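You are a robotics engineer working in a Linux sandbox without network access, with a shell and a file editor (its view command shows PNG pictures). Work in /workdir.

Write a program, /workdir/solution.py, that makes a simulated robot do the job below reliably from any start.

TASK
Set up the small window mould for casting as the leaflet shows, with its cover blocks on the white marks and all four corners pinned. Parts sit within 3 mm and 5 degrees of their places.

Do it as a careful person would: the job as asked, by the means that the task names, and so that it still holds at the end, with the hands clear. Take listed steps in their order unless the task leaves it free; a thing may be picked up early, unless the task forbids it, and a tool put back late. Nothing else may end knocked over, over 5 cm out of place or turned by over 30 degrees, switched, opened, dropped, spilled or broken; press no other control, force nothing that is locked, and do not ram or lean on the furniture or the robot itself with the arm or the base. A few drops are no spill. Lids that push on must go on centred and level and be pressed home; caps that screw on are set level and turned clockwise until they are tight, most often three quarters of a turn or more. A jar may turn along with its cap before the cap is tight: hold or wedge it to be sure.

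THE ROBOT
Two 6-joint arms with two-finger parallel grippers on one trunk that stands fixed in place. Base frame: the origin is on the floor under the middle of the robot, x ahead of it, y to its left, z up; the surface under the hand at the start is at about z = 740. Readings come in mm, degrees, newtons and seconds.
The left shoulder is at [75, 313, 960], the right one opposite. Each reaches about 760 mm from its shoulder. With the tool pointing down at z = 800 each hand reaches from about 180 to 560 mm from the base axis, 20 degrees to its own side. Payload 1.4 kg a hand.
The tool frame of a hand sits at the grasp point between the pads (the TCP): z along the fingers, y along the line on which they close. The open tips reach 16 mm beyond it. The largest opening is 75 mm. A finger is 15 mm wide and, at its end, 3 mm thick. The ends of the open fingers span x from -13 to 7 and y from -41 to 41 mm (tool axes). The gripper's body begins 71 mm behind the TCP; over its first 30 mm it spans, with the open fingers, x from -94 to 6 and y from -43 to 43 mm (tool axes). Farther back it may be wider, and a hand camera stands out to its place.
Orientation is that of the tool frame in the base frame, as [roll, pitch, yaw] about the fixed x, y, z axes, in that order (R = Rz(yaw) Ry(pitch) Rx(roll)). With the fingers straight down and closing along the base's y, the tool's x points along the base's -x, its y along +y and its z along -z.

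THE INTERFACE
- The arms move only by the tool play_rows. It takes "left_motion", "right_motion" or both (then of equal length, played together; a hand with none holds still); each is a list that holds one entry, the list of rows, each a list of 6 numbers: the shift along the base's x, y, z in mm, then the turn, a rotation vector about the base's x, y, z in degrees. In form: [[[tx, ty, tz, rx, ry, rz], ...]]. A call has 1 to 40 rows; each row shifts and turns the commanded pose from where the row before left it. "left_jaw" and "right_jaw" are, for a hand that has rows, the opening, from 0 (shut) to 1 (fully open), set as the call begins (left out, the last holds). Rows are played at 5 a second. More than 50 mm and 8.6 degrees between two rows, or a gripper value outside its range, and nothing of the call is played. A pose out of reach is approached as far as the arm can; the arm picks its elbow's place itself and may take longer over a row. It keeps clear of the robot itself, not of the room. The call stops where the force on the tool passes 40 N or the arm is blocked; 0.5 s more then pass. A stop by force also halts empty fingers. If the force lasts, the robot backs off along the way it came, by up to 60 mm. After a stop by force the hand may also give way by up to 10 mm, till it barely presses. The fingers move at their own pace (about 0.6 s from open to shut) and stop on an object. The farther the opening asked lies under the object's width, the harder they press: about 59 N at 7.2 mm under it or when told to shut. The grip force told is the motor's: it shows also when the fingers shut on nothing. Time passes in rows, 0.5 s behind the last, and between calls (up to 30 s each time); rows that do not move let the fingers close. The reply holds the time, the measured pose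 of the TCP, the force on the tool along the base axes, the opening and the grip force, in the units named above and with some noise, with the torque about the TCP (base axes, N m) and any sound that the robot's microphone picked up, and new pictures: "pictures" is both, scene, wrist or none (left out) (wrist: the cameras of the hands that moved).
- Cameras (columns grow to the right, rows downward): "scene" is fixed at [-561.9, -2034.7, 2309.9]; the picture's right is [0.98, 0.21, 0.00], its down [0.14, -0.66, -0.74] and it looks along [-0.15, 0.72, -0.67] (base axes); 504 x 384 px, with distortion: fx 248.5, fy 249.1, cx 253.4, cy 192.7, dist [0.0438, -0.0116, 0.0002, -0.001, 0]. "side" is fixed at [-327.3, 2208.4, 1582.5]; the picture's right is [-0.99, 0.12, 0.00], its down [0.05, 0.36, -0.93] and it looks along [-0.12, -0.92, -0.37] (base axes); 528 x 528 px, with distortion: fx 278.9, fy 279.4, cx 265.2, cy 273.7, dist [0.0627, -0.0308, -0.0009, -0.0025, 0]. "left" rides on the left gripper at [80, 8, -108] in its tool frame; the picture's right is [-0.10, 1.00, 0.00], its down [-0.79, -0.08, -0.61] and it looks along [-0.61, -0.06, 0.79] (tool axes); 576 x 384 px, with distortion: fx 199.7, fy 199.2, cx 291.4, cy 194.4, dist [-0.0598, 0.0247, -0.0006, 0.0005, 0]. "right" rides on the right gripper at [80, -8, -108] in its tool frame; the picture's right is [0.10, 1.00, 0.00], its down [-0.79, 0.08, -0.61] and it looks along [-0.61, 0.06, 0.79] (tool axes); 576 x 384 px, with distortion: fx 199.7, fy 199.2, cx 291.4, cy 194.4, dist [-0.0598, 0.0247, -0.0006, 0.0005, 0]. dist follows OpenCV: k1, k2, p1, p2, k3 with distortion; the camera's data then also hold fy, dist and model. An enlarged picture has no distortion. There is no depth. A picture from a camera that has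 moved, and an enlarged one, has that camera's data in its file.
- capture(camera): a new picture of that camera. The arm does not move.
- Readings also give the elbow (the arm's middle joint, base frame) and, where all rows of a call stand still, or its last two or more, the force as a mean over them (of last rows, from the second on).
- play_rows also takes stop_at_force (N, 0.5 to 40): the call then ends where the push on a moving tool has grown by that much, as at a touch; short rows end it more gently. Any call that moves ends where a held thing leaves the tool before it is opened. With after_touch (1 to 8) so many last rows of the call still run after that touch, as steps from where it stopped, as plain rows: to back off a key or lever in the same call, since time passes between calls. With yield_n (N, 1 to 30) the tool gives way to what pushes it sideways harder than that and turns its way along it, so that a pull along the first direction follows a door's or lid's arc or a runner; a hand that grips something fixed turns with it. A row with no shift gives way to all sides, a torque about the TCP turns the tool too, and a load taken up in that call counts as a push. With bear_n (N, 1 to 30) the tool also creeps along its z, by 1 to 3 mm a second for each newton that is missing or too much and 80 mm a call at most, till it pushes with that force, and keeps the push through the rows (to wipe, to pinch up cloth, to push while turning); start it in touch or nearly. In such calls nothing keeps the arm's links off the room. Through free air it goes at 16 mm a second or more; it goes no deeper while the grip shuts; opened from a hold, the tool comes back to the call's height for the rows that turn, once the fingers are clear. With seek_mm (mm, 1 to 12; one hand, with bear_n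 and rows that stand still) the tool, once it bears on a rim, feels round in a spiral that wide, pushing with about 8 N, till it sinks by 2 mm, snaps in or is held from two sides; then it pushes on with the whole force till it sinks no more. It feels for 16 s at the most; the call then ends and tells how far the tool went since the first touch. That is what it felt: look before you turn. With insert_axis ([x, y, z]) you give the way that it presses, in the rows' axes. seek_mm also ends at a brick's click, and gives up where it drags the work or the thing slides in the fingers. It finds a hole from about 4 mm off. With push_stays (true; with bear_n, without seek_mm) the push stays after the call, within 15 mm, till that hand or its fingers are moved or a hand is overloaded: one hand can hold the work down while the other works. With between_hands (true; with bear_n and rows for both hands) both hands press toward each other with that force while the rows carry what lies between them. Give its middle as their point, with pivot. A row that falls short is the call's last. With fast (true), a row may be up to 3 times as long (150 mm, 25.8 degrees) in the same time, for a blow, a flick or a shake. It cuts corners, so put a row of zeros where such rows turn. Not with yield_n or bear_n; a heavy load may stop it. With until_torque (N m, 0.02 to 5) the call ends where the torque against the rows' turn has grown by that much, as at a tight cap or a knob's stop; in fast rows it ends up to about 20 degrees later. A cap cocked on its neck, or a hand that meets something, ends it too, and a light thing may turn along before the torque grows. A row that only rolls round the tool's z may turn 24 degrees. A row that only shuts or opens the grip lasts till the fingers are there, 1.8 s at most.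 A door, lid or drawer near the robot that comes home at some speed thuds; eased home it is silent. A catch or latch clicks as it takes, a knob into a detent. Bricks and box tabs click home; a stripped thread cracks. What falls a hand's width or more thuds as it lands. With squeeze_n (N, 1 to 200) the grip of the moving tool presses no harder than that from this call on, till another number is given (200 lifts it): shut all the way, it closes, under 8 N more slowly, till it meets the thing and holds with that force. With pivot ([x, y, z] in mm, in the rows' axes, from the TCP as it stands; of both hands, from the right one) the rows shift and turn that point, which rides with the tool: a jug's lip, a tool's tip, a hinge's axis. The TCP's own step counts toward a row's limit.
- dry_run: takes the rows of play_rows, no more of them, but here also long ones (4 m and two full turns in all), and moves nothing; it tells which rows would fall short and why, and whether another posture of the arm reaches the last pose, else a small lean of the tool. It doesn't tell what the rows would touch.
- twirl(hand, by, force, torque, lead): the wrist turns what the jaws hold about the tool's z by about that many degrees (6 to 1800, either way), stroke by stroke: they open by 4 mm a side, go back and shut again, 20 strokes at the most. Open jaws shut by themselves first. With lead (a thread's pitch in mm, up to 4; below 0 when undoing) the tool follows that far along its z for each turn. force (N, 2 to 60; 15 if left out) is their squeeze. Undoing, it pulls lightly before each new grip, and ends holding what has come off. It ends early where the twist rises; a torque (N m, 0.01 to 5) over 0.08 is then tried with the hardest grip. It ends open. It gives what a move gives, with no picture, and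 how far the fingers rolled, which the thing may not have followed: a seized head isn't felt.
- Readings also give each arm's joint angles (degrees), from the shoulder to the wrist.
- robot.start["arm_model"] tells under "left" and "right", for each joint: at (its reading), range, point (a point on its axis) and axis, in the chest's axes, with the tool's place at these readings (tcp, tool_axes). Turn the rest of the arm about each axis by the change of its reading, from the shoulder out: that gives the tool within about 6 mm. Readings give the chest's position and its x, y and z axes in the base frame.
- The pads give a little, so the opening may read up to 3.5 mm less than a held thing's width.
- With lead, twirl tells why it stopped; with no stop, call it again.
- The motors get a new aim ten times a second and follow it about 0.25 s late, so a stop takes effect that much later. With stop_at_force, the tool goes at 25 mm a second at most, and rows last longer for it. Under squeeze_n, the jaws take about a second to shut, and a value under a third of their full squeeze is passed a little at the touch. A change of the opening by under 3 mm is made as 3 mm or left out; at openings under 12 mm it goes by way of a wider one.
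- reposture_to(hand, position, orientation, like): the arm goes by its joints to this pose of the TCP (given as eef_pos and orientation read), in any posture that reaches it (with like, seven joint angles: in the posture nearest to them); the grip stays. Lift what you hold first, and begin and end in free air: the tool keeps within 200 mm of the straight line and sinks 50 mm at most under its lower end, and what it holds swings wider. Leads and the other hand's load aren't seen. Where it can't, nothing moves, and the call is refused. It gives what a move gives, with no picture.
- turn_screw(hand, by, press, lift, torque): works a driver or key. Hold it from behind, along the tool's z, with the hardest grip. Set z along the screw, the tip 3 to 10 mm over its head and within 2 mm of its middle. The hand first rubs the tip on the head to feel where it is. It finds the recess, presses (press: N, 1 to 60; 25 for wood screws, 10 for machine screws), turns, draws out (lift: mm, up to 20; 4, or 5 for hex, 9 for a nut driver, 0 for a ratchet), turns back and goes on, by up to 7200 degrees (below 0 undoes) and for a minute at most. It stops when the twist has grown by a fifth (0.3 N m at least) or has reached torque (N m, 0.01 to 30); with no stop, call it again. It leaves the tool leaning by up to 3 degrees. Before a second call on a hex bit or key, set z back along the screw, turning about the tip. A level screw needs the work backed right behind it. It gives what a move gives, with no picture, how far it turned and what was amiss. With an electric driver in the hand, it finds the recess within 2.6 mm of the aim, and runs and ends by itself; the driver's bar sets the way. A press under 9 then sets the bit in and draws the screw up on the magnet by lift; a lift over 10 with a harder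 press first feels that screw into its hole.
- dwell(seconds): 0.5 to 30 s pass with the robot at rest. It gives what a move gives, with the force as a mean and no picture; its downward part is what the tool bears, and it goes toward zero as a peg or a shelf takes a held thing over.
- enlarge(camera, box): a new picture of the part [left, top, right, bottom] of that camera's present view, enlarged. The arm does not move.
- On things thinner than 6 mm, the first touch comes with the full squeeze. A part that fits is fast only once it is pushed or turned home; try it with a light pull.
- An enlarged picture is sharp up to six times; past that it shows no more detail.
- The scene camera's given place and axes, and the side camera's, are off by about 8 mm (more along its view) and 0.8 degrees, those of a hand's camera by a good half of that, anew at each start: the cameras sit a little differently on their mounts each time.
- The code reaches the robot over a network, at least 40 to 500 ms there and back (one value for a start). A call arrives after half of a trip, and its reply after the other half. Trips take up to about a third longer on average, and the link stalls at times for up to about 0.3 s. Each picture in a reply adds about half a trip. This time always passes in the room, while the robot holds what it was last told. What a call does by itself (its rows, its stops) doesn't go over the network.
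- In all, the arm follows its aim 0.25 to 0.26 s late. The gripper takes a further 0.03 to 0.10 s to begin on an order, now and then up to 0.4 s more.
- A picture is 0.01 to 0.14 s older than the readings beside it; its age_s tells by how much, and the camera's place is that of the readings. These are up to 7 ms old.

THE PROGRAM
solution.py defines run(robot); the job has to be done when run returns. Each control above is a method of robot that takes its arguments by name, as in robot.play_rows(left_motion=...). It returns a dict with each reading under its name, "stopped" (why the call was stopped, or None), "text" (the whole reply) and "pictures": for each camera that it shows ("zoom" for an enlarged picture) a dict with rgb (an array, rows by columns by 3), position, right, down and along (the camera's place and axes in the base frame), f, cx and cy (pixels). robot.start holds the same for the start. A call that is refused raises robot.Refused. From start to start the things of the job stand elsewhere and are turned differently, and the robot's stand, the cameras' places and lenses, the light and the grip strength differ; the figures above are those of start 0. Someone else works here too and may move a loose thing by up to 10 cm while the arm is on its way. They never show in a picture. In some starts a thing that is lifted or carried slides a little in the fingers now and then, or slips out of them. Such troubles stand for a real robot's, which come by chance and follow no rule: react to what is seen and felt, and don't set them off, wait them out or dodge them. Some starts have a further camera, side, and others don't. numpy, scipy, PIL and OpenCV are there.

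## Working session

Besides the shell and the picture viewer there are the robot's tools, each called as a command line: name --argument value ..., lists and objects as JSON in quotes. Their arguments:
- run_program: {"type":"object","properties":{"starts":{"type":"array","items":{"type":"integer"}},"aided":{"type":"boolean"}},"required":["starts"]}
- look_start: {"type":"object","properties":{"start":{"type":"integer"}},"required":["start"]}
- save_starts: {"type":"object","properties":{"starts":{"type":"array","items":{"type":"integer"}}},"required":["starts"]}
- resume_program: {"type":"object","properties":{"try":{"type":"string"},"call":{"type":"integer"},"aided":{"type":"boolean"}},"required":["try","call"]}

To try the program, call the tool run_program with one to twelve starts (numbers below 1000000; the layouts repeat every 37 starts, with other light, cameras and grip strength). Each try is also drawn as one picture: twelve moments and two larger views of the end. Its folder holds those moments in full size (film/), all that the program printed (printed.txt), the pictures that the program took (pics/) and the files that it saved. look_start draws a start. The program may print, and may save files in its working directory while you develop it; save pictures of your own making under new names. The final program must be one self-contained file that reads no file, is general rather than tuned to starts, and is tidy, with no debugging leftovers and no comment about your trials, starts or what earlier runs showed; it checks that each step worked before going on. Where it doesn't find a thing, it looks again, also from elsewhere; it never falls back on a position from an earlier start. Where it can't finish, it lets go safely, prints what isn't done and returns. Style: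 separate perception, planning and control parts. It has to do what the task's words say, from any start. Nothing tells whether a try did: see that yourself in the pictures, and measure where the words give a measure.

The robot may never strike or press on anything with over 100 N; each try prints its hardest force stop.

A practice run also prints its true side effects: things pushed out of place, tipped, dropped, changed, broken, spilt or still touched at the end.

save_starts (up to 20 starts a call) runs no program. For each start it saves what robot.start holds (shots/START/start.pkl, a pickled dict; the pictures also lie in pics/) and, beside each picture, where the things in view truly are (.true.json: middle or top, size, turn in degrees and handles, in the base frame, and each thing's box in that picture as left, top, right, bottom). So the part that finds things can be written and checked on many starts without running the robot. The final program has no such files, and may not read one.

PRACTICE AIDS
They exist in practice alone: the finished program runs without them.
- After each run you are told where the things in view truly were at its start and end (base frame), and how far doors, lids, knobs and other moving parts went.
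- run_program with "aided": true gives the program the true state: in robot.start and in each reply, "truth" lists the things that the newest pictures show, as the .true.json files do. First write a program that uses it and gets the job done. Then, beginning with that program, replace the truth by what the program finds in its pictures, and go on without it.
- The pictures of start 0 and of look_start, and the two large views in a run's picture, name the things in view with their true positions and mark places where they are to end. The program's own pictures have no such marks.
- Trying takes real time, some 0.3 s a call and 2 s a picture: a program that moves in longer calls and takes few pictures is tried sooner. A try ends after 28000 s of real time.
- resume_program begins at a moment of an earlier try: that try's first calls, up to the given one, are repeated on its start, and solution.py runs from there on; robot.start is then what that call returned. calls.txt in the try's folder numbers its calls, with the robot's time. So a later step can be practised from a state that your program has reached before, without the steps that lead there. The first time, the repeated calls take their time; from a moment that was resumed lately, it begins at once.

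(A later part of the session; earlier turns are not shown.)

View /workdir/pics/m0.png

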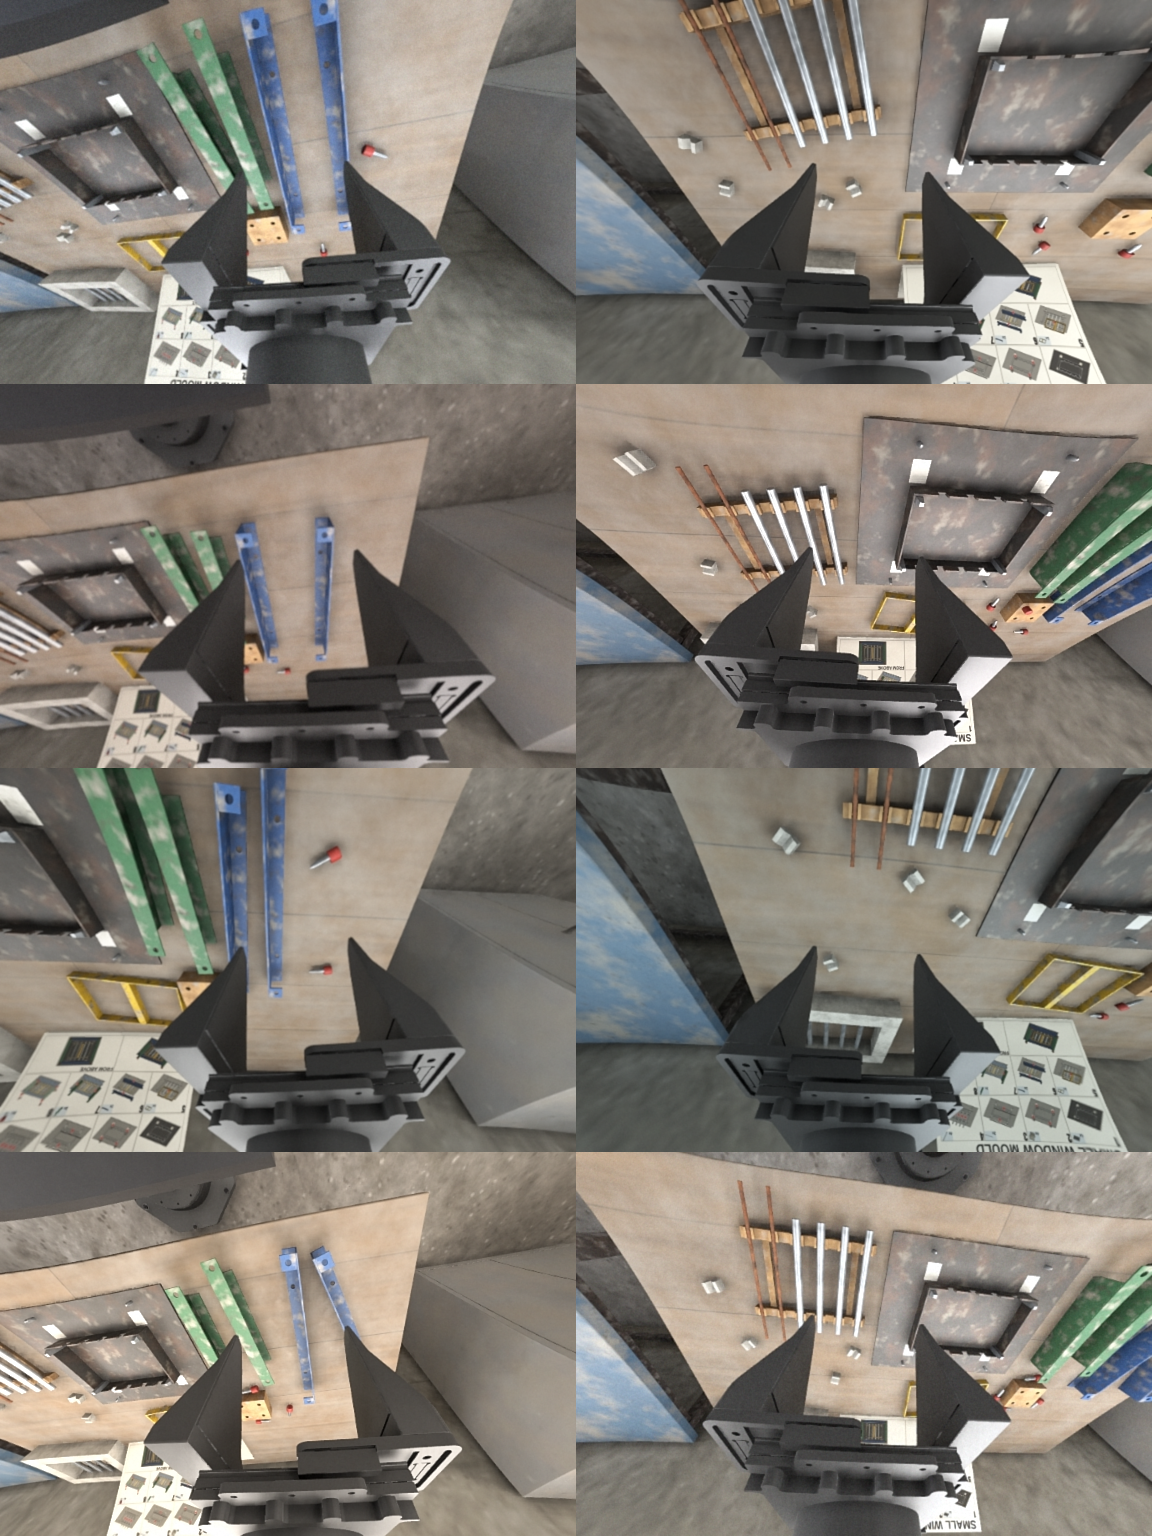

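```bash
cd /workdir; cat > solution.py <<'EOF'
import numpy as np, cv2, pickle
from scipy.spatial.transform import Rotation as Rot

def pose(r,h):
    return np.array(r[h+'_eef_pos']), Rot.from_euler('xyz', r[h+'_orientation'], degrees=True)

def run(robot):
    r=robot.start
    cmd={h:pose(r,h) for h in ('left','right')}
    def go(h,p,R,**kw):
        p0,R0=cmd[h]
        d=np.array(p)-p0; rv=(R*R0.inv()).as_rotvec(degrees=True)
        n=int(max(np.linalg.norm(d)/30,np.linalg.norm(rv)/6,1))+1
        rows=[list(map(float,np.r_[d/n,rv/n]))]*n+[[0]*6]*2
        r=robot.play_rows(**{h+'_motion':[rows]},**kw)
        cmd[h]=(np.array(p,float),R)
        print(r['text'])
        return r
    down=Rot.from_euler('xyz',[180,0,180],degrees=True)
    R=Rot.from_euler('y',-30,degrees=True)*down
    r=go('right',[520,-20,1000],R,pictures='wrist')
    robot.enlarge(camera='right',box=[200,100,480,300])
    R=Rot.from_euler('y',-15,degrees=True)*down
    r=go('right',[560,40,1000],R,pictures='wrist')
    r=go('right',[350,40,1000],down,pictures='wrist')
    robot.enlarge(camera='scene',box=[400,130,484,214])
    robot.enlarge(camera='side',box=[30,230,118,318])
EOF
```

```text
(no output)
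```

run_program --starts '[0]'

```text
start 0: the program ran to its end; ended at 6 s after 6 calls; force stops 0; side effects: none; picture: runs/003_start0/film.png
truly, at the start (base frame, mm): cover block middle [469.0, -389.0, 748.0], turned -109.0 degrees; cover block middle [468.0, -134.0, 748.0], turned 119.0 degrees; cover block middle [503.0, -193.0, 748.0], turned 153.0 degrees; cover block middle [374.0, -412.0, 748.0], turned 154.0 degrees; short grille bar middle [259.0, -112.0, 762.0], turned 9.0 degrees; short grille bar middle [265.0, -150.0, 762.0], turned 9.0 degrees; short grille bar middle [271.0, -187.0, 762.0], turned 9.0 degrees; short grille bar middle [277.0, -225.0, 762.0], turned 9.0 degrees; ribbed rod middle [282.0, -262.0, 759.0], turned 9.0 degrees; ribbed rod middle [288.0, -300.0, 759.0], turned 9.0 degrees; core frame middle [613.0, 76.0, 749.0], turned -91.0 degrees; long mould wall middle [363.0, 503.0, 765.0], turned -4.0 degrees; long mould wall middle [369.0, 589.0, 765.0], turned 180.0 degrees; short mould wall middle [326.0, 393.0, 767.0], turned 6.0 degrees; short mould wall middle [320.0, 448.0, 767.0], turned 0.0 degrees; corner pin middle [405.0, 652.0, 749.0], turned -30.0 degrees
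truly, at the end (base frame, mm): cover block middle [469.0, -389.0, 748.0], turned -109.0 degrees; cover block middle [468.0, -134.0, 748.0], turned 119.0 degrees; cover block middle [503.0, -193.0, 748.0], turned 153.0 degrees; cover block middle [374.0, -412.0, 748.0], turned 154.0 degrees; short grille bar middle [259.0, -112.0, 762.0], turned 9.0 degrees; short grille bar middle [265.0, -150.0, 762.0], turned 9.0 degrees; short grille bar middle [271.0, -187.0, 762.0], turned 9.0 degrees; short grille bar middle [277.0, -225.0, 762.0], turned 9.0 degrees; ribbed rod middle [282.0, -262.0, 759.0], turned 9.0 degrees; ribbed rod middle [288.0, -300.0, 759.0], turned 9.0 degrees; core frame middle [613.0, 76.0, 749.0], turned -91.0 degrees; long mould wall middle [363.0, 503.0, 765.0], turned -4.0 degrees; long mould wall middle [369.0, 589.0, 765.0], turned 180.0 degrees; short mould wall middle [326.0, 393.0, 767.0], turned 6.0 degrees; short mould wall middle [320.0, 448.0, 767.0], turned 0.0 degrees; corner pin middle [405.0, 652.0, 749.0], turned -30.0 degrees
]
left_moment: [-0.01, 0.0, 0.0]
left_opening: 74.9
left_gripper_force: 0.0
left_joint angles: [-41.4, 23.9, 0.0, 80.5, 75.0, 90.8, -41.4]
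left_elbow: [155.0, 383.8, 1201.1]
right_eef_pos: [503.1, -26.2, 995.8]
right_orientation: [179.1, 27.4, 179.1]
right_wrist_force: [-2.0, -2.0, -0.3]
right_moment: [0.09, -0.04, -0.04]
right_opening: 74.9
right_gripper_force: 0.0
right_joint angles: [33.8, 56.1, 0.0, 18.2, 82.1, 104.4, 31.5]
right_elbow: [259.0, -166.8, 1106.8]
right hand out of reach, approached as far as the arm can: row 8 (row 8: the arm can't take that pose from this posture; short by 18.0 mm and 2.0 degrees)
right joints allow a turn about the tool's z of: [0.0, 0.0]
chest position: [-0.1, 0.1, 959.9]
chest axes: [[1.0, 0.0, 0.0], [0.0, 1.0, 0.0], [0.0, 0.0, 1.0]]
t: 3.3
left_eef_pos: [300.7, 554.4, 958.3]
left_orientation: [179.0, -0.1, -179.9]
left_wrist_force: [0.1, 0.1, -0.2]
left_moment: [-0.01, 0.01, -0.01]
left_opening: 74.9
left_gripper_force: 0.0
left_joint angles: [-41.4, 23.9, 0.0, 80.5, 75.0, 90.8, -41.4]
left_elbow: [155.0, 383.8, 1201.1]
right_eef_pos: [502.9, -26.2, 994.4]
right_orientation: [179.3, 27.3, 179.3]
right_wrist_force: [-2.0, -0.9, -0.7]
right_moment: [0.04, 0.01, -0.02]
right_opening: 74.9
right_gripper_force: 0.1
right_joint angles: [33.8, 56.3, 0.0, 17.9, 82.3, 104.4, 31.3]
right_elbow: [258.9, -167.0, 1105.9]
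right hand out of reach, approached as far as the arm can: row 1 (row 1: the arm can't take that pose from this posture; short by 25.0 mm and 5.0 degrees)
right joints allow a turn about the tool's z of: [0.0, 0.0]
chest position: [-0.1, 0.1, 959.9]
chest axes: [[1.0, 0.0, 0.0], [0.0, 1.0, 0.0], [0.0, 0.0, 1.0]]
t: 5.9
left_eef_pos: [300.7, 554.4, 958.3]
left_orientation: [179.0, -0.1, -179.9]
left_wrist_force: [0.6, -1.0, -0.4]
left_mean force: [0.02, 0.07, -0.08]
left_moment: [0.0, 0.0, 0.03]
left_opening: 74.9
left_gripper_force: 0.0
left_joint angles: [-41.4, 23.9, 0.0, 80.5, 75.0, 90.8, -41.4]
left_elbow: [155.0, 383.8, 1201.1]
right_eef_pos: [296.2, -26.8, 993.6]
right_orientation: [-179.7, 13.0, 179.9]
right_wrist_force: [3.0, 2.0, 2.1]
right_mean force: [3.09, 2.64, 1.66]
right_moment: [0.0, -0.04, 0.0]
right_opening: 74.9
right_gripper_force: 0.1
right_joint angles: [48.6, 18.6, 0.0, 78.7, 74.3, 99.9, 48.0]
right_elbow: [128.8, -222.0, 1210.1]
right joints allow a turn about the tool's z of: [70.0, -170.0]
chest position: [-0.1, 0.1, 959.9]
chest axes: [[1.0, 0.0, 0.0], [0.0, 1.0, 0.0], [0.0, 0.0, 1.0]]
```

```bash
cd /workdir; ls -R runs/003_start0; cat runs/003_start0/calls.txt
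```

```text
runs/003_start0:
calls.txt
film
film.png
pics
printed.txt
solution.py

runs/003_start0/film:
00_0s.png
01_0s.png
02_0s.png
03_6s.png
04_6s.png
05_6s.png
06_6s.png
07_6s.png
08_6s.png
09_6s.png
10_6s.png
11_6s.png

runs/003_start0/pics:
000_left.json
000_left.png
000_right.json
000_right.png
000_scene.json
000_scene.png
000_side.json
000_side.png
001_right.json
001_right.png
002_zoom.json
002_zoom.png
003_right.json
003_right.png
004_right.json
004_right.png
006_zoom.json
006_zoom.png
007_zoom.json
007_zoom.png
1 2.2 s play_rows
2 2.4 s enlarge
3 3.3 s play_rows
4 5.9 s play_rows
5 6.1 s enlarge
6 6.2 s enlarge
```

View /workdir/runs/003_start0/film.png

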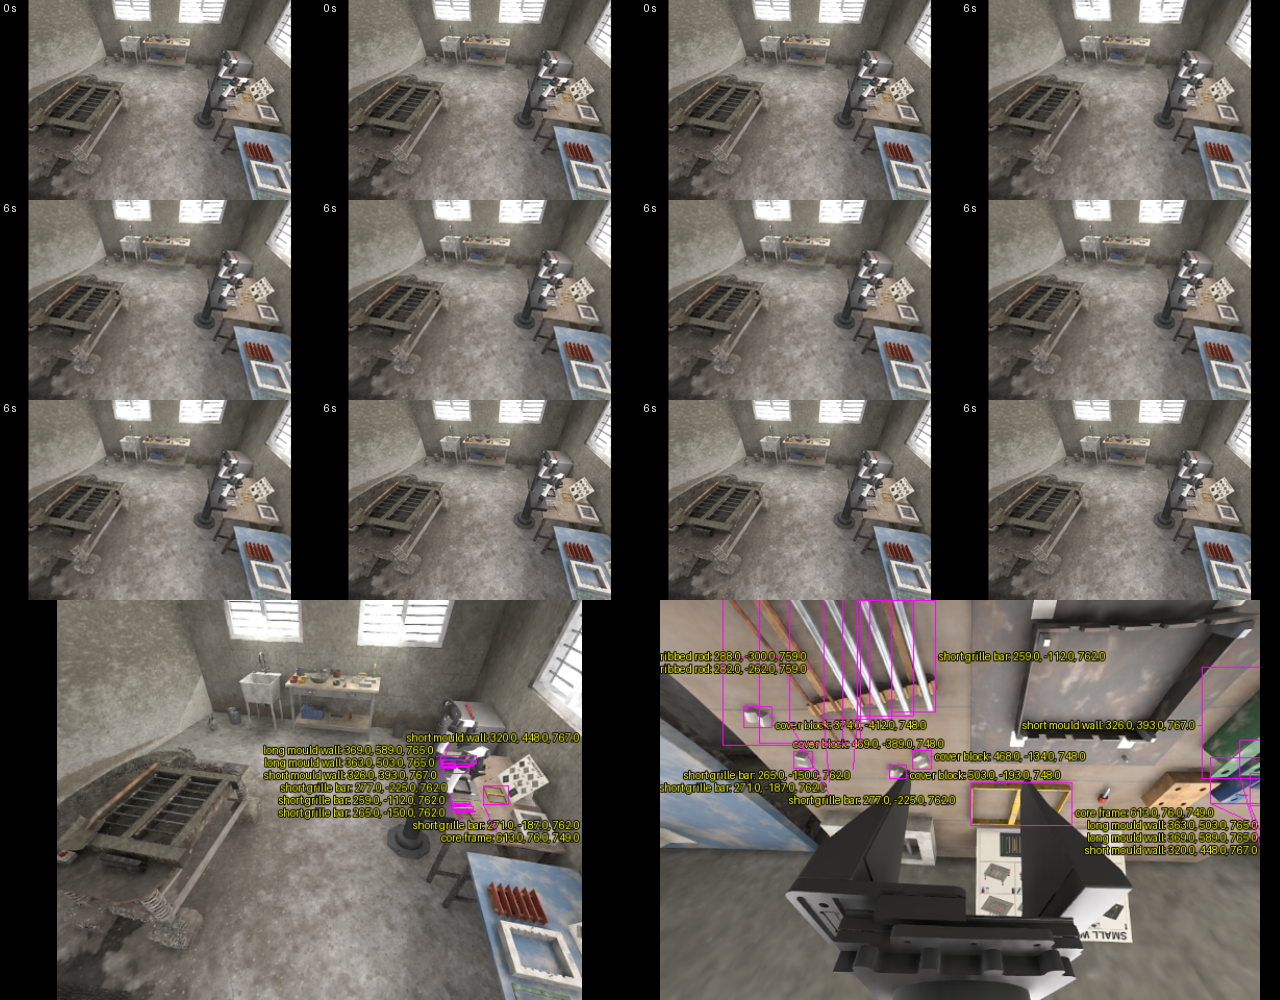

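View /workdir/runs/003_start0/pics/001_right.png

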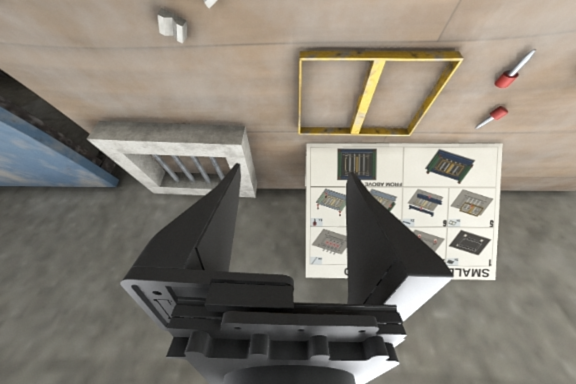

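View /workdir/runs/003_start0/pics/002_zoom.png

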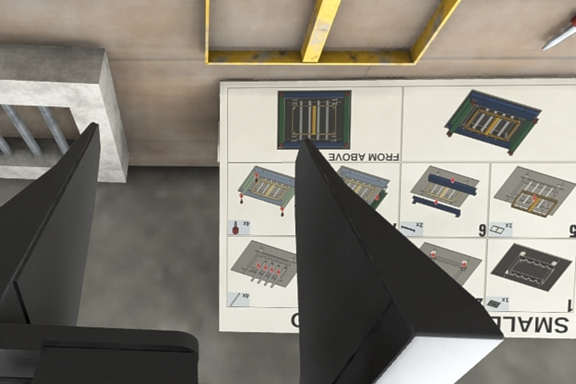

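View /workdir/runs/003_start0/pics/006_zoom.png

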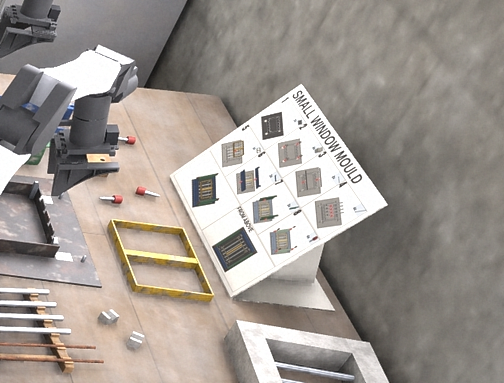

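```bash
cd /workdir; cat runs/003_start0/pics/00[1267]*.json; file runs/003_start0/pics/*.png
```

```text
{"position": [382.7, -32.7, 1054.7], "right": [-0.0781, 0.9965, -0.0315], "down": [0.4173, 0.0613, 0.9067], "along": [0.9054, 0.0577, -0.4205], "f": 199.7, "cx": 291.4, "cy": 194.4, "fy": 199.2, "dist": [-0.0598, 0.0247, -0.0006, 0.0005, 0], "model": "radial", "age_s": 0.043}{"position": [382.5, -33.2, 1053.9], "right": [-0.0807, 0.9961, -0.0346], "down": [0.4201, 0.0654, 0.9051], "along": [0.9039, 0.0584, -0.4237], "f": 369.0, "cx": 194.1, "cy": 180.8, "age_s": 0.045}{"position": [-561.9, -2034.7, 2309.9], "right": [0.9781, 0.2081, 0.0], "down": [0.14, -0.6581, -0.7398], "along": [-0.1539, 0.7236, -0.6728], "f": 1151.3, "cx": -603.9, "cy": 285.6, "age_s": 0.03}{"position": [-327.3, 2208.4, 1582.5], "right": [-0.9922, 0.125, 0.0], "down": [0.0458, 0.3633, -0.9305], "along": [-0.1164, -0.9232, -0.3662], "f": 1706.7, "cx": 1401.2, "cy": 261.6, "age_s": 0.05}bash: file: command not found
```

```bash
cd /workdir; cat > solution.py <<'EOF'
import numpy as np, cv2, pickle
from scipy.spatial.transform import Rotation as Rot

def pose(r,h):
    return np.array(r[h+'_eef_pos']), Rot.from_euler('xyz', r[h+'_orientation'], degrees=True)

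def run(robot):
    r=robot.start
    cmd={h:pose(r,h) for h in ('left','right')}
    def go(h,p,R,**kw):
        p0,R0=cmd[h]
        d=np.array(p)-p0; rv=(R*R0.inv()).as_rotvec(degrees=True)
        n=int(max(np.linalg.norm(d)/30,np.linalg.norm(rv)/6,1))+1
        rows=[list(map(float,np.r_[d/n,rv/n]))]*n+[[0]*6]*2
        r=robot.play_rows(**{h+'_motion':[rows]},**kw)
        cmd[h]=(np.array(p,float),R)
        print([l for l in r['text'].split('\n') if l.startswith(h)])
        return r
    down=Rot.from_euler('xyz',[180,0,180],degrees=True)
    R=Rot.from_euler('z',15,degrees=True)*Rot.from_euler('y',-65,degrees=True)*down
    r=go('right',[600,20,990],R,pictures='wrist')
    for y in (40,104,168):
        for x in (150,246,342):
            robot.enlarge(camera='right',box=[x,y,x+96,y+64])
    robot.enlarge(camera='right',box=[150,40,438,232])
EOF
```

```text
(no output)
```

run_program --starts '[0]'

```text
start 0: the program ran to its end; ended at 5 s after 11 calls; force stops 0; side effects: none; picture: runs/004_start0/film.png
truly, at the start (base frame, mm): cover block middle [469.0, -389.0, 748.0], turned -109.0 degrees; cover block middle [468.0, -134.0, 748.0], turned 119.0 degrees; cover block middle [503.0, -193.0, 748.0], turned 153.0 degrees; cover block middle [374.0, -412.0, 748.0], turned 154.0 degrees; short grille bar middle [259.0, -112.0, 762.0], turned 9.0 degrees; short grille bar middle [265.0, -150.0, 762.0], turned 9.0 degrees; short grille bar middle [271.0, -187.0, 762.0], turned 9.0 degrees; short grille bar middle [277.0, -225.0, 762.0], turned 9.0 degrees; ribbed rod middle [282.0, -262.0, 759.0], turned 9.0 degrees; ribbed rod middle [288.0, -300.0, 759.0], turned 9.0 degrees; core frame middle [613.0, 76.0, 749.0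], turned -91.0 degrees; long mould wall middle [363.0, 503.0, 765.0], turned -4.0 degrees; long mould wall middle [369.0, 589.0, 765.0], turned 180.0 degrees; short mould wall middle [326.0, 393.0, 767.0], turned 6.0 degrees; short mould wall middle [320.0, 448.0, 767.0], turned 0.0 degrees; corner pin middle [405.0, 652.0, 749.0], turned -30.0 degrees
truly, at the end (base frame, mm): cover block middle [469.0, -389.0, 748.0], turned -109.0 degrees; cover block middle [468.0, -134.0, 748.0], turned 119.0 degrees; cover block middle [503.0, -193.0, 748.0], turned 153.0 degrees; short grille bar middle [259.0, -112.0, 762.0], turned 9.0 degrees; short grille bar middle [265.0, -150.0, 762.0], turned 9.0 degrees; short grille bar middle [271.0, -187.0, 762.0], turned 9.0 degrees; short grille bar middle [277.0, -225.0, 762.0], turned 9.0 degrees; ribbed rod middle [282.0, -262.0, 759.0], turned 9.0 degrees; ribbed rod middle [288.0, -300.0, 759.0], turned 9.0 degrees; core frame middle [613.0, 76.0, 749.0], turned -91.0 degrees; long mould wall middle [363.0, 503.0, 765.0], turned -4.0 degrees; long mould wall middle [369.0, 589.0, 765.0], turned 180.0 degrees; short mould wall middle [326.0, 393.0, 767.0], turned 6.0 degrees; short mould wall middle [320.0, 448.0, 767.0], turned 0.0 degrees; corner pin middle [405.0, 652.0, 749.0], turned -30.0 degrees; corner pin middle [651.0, 529.0, 749.0], turned 87.0 degrees
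['right_eef_pos: [595.0, 21.8, 990.2]', 'right_orientation: [179.4, 64.3, -165.4]', 'right_wrist_force: [-2.9, -2.9, -1.2]', 'right_mean force: [-4.52, -2.97, -0.51]', 'right_moment: [-0.04, 0.08, 0.03]', 'right_opening: 74.9', 'right_gripper_force: 0.1', 'right_joint angles: [35.1, 38.3, 0.0, 72.6, 6.3, 107.8, 9.2]', 'right_elbow: [210.1, -194.0, 1167.1]', "right joints allow a turn about the tool's z of: [110.0, -120.0]"]
```

```bash
cd /workdir; ls runs/004_start0/pics; python3 -c "
import cv2,glob,numpy as np
fs=sorted(glob.glob('runs/004_start0/pics/*zoom.png'))
ims=[cv2.imread(f) for f in fs]
print([i.shape for i in ims])
m=np.vstack([np.hstack(ims[k*3:k*3+3]) for k in range(3)])
cv2.imwrite('pics/leaf.png',m[::-1,::-1])
"
```

```text
000_left.json
000_left.png
000_right.json
000_right.png
000_scene.json
000_scene.png
000_side.json
000_side.png
001_right.json
001_right.png
002_zoom.json
002_zoom.png
003_zoom.json
003_zoom.png
004_zoom.json
004_zoom.png
005_zoom.json
005_zoom.png
006_zoom.json
006_zoom.png
007_zoom.json
007_zoom.png
008_zoom.json
008_zoom.png
009_zoom.json
009_zoom.png
010_zoom.json
010_zoom.png
011_zoom.json
011_zoom.png
[(384, 576, 3), (384, 576, 3), (384, 576, 3), (384, 576, 3), (384, 576, 3), (384, 576, 3), (384, 576, 3), (384, 576, 3), (384, 576, 3), (384, 576, 3)]
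```

View /workdir/pics/leaf.png

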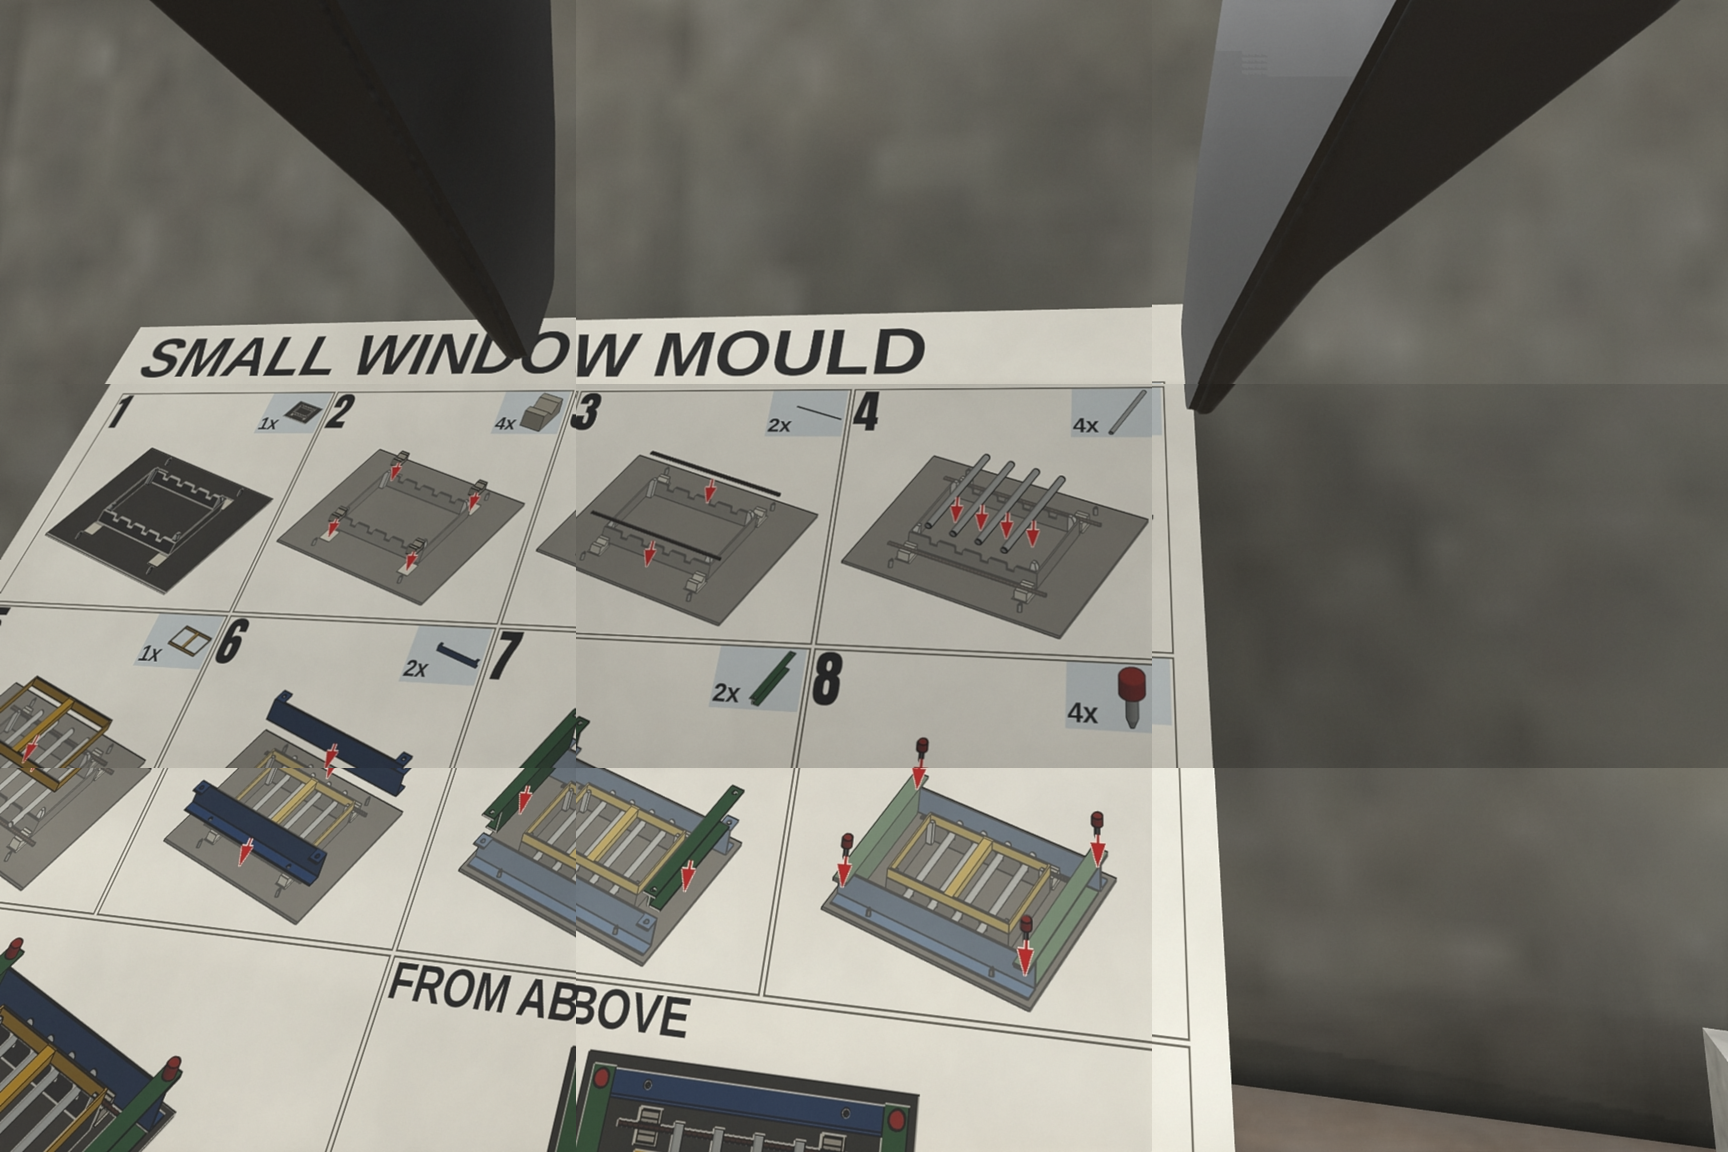

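```bash
mkdir -p /workdir/dev; cd /workdir; cat > solution.py <<'EOF'
import numpy as np, cv2, pickle
from scipy.spatial.transform import Rotation as Rot

def pose(r,h):
    return np.array(r[h+'_eef_pos']), Rot.from_euler('xyz', r[h+'_orientation'], degrees=True)

def run(robot):
    r=robot.start
    cmd={h:pose(r,h) for h in ('left','right')}
    def go(h,p,R,**kw):
        p0,R0=cmd[h]
        d=np.array(p)-p0; rv=(R*R0.inv()).as_rotvec(degrees=True)
        n=int(max(np.linalg.norm(d)/30,np.linalg.norm(rv)/6,1))+1
        rows=[list(map(float,np.r_[d/n,rv/n]))]*n+[[0]*6]*2
        r=robot.play_rows(**{h+'_motion':[rows]},**kw)
        cmd[h]=(np.array(p,float),R)
        print([l for l in r['text'].split('\n') if l.startswith(h)])
        return r
    down=Rot.from_euler('xyz',[180,0,180],degrees=True)
    R=Rot.from_euler('z',0,degrees=True)*Rot.from_euler('y',-60,degrees=True)*down
    r=go('right',[620,0,980],R,pictures='wrist')
    R=Rot.from_euler('z',15,degrees=True)*Rot.from_euler('y',-65,degrees=True)*down
    r=go('right',[640,70,980],R,pictures='wrist')
    for y in (0,55,110):
        for x in (180,260,340,420):
            robot.enlarge(camera='right',box=[x,y,x+96,y+64])
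EOF
```

```text
(no output)
```

run_program --starts '[0]'

```text
start 0: the program ran to its end; ended at 7 s after 14 calls; force stops 0; side effects: none; picture: runs/005_start0/film.png
truly, at the start (base frame, mm): cover block middle [469.0, -389.0, 748.0], turned -109.0 degrees; cover block middle [468.0, -134.0, 748.0], turned 119.0 degrees; cover block middle [503.0, -193.0, 748.0], turned 153.0 degrees; cover block middle [374.0, -412.0, 748.0], turned 154.0 degrees; short grille bar middle [259.0, -112.0, 762.0], turned 9.0 degrees; short grille bar middle [265.0, -150.0, 762.0], turned 9.0 degrees; short grille bar middle [271.0, -187.0, 762.0], turned 9.0 degrees; short grille bar middle [277.0, -225.0, 762.0], turned 9.0 degrees; ribbed rod middle [282.0, -262.0, 759.0], turned 9.0 degrees; ribbed rod middle [288.0, -300.0, 759.0], turned 9.0 degrees; core frame middle [613.0, 76.0, 749.0], turned -91.0 degrees; long mould wall middle [363.0, 503.0, 765.0], turned -4.0 degrees; long mould wall middle [369.0, 589.0, 765.0], turned 180.0 degrees; short mould wall middle [326.0, 393.0, 767.0], turned 6.0 degrees; short mould wall middle [320.0, 448.0, 767.0], turned 0.0 degrees; corner pin middle [405.0, 652.0, 749.0], turned -30.0 degrees
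truly, at the end (base frame, mm): cover block middle [469.0, -389.0, 748.0], turned -109.0 degrees; cover block middle [468.0, -134.0, 748.0], turned 119.0 degrees; cover block middle [503.0, -193.0, 748.0], turned 153.0 degrees; short grille bar middle [259.0, -112.0, 762.0], turned 9.0 degrees; short grille bar middle [265.0, -150.0, 762.0], turned 9.0 degrees; short grille bar middle [271.0, -187.0, 762.0], turned 9.0 degrees; short grille bar middle [277.0, -225.0, 762.0], turned 9.0 degrees; ribbed rod middle [282.0, -262.0, 759.0], turned 9.0 degrees; ribbed rod middle [288.0, -300.0, 759.0], turned 9.0 degrees; core frame middle [613.0, 76.0, 749.0], turned -91.0 degrees; long mould wall middle [363.0, 503.0, 765.0], turned -4.0 degrees; long mould wall middle [369.0, 589.0, 765.0], turned 180.0 degrees; short mould wall middle [326.0, 393.0, 767.0], turned 6.0 degrees; short mould wall middle [320.0, 448.0, 767.0], turned 0.0 degrees; corner pin middle [405.0, 652.0, 749.0], turned -30.0 degrees; corner pin middle [651.0, 529.0, 749.0], turned 87.0 degrees
['right_eef_pos: [615.6, 1.2, 982.1]', 'right_orientation: [179.4, 59.5, 179.7]', 'right_wrist_force: [-3.8, -3.9, -1.7]', 'right_mean force: [-5.81, -4.36, -1.38]', 'right_moment: [-0.02, 0.08, 0.05]', 'right_opening: 74.9', 'right_gripper_force: 0.1', 'right_joint angles: [34.6, 48.0, 0.0, 53.3, 24.3, 119.0, 19.4]', 'right_elbow: [238.1, -177.0, 1137.1]', "right joints allow a turn about the tool's z of: [100.0, -140.0]"]
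['right_eef_pos: [637.9, 67.2, 984.9]', 'right_orientation: [179.6, 64.8, -166.2]', 'right_wrist_force: [-5.5, -3.7, -1.5]', 'right_mean force: [-6.34, -5.34, -1.55]', 'right_moment: [-0.01, 0.03, -0.07]', 'right_opening: 74.9', 'right_gripper_force: 0.1', 'right_joint angles: [36.6, 58.3, 0.0, 38.7, 20.0, 110.1, 10.1]', 'right_elbow: [256.0, -153.9, 1099.0]', "right joints allow a turn about the tool's z of: [110.0, -130.0]"]
```

```bash
cd /workdir; cat > dev/util.py <<'EOF'
import json,cv2,numpy as np,glob
def load(f):
    d=json.load(open(f.replace('.png','.json')))
    for k in ('position','right','down','along'): d[k]=np.array(d[k])
    d['rgb']=cv2.imread(f)[:,:,::-1].copy()
    return d
def proj(c,P):
    P=np.asarray(P,float); D=P-c['position']
    z=D@c['along']; x=D@c['right']/z; y=D@c['down']/z
    if 'dist' in c:
        k1,k2,p1,p2,k3=c['dist']; r2=x*x+y*y; s=1+k1*r2+k2*r2*r2+k3*r2**3
        x,y=x*s+2*p1*x*y+p2*(r2+2*x*x), y*s+p1*(r2+2*y*y)+2*p2*x*y
    return np.stack([c['f']*x+c['cx'],c.get('fy',c['f'])*y+c['cy']],-1)
def ray(c,uv):
    uv=np.asarray(uv,float).reshape(-1,2)
    x=(uv[:,0]-c['cx'])/c['f']; y=(uv[:,1]-c['cy'])/c.get('fy',c['f'])
    if 'dist' in c:
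        q=cv2.undistortPointsIter(np.stack([x,y],-1)[:,None],np.eye(3),np.array(c['dist'],float),None,None,(3,50,1e-9))[:,0]
        x,y=q[:,0],q[:,1]
    d=x[:,None]*c['right']+y[:,None]*c['down']+c['along']
    return d/np.linalg.norm(d,axis=1)[:,None]
def onz(c,uv,z):
    d=ray(c,uv); return c['position']+d*((z-c['position'][2])/d[:,2])[:,None]
def warp(c,o,u,v,w,h):
    X,Y=np.meshgrid(np.arange(w),np.arange(h))
    P=o+X[...,None]*u+Y[...,None]*v
    q=proj(c,P).astype(np.float32)
    H,W=c['rgb'].shape[:2]
    m=(q[...,0]>=0)&(q[...,0]<=W-1)&(q[...,1]>=0)&(q[...,1]<=H-1)&((P-c['position'])@c['along']>0)
    return cv2.remap(c['rgb'],q[...,0],q[...,1],cv2.INTER_CUBIC),m
def save(f,rgb): cv2.imwrite(f,np.ascontiguousarray(rgb[:,:,::-1]))
EOF
python3 -c "
import sys; sys.path.insert(0,'dev')
from util import *
fs=sorted(glob.glob('runs/005_start0/pics/*zoom.png'))
cs=[load(f) for f in fs]
c=cs[0]
# virtual camera plane
n=np.array([np.sin(np.radians(50)),0,-np.cos(np.radians(50))])
o=c['position']+n*330
u=np.array([0,-1,0.]); v=np.cross(n,u)
W,H=2200,1700; s=0.2
o=o-u*s*W*0.62-v*s*H*0.55
acc=np.zeros((H,W,3),np.uint8)
for c in cs:
    im,m=warp(c,o,u*s,v*s,W,H); acc[m]=im[m]
save('pics/leaf.png',acc)
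"
```

```text
(no output)
```

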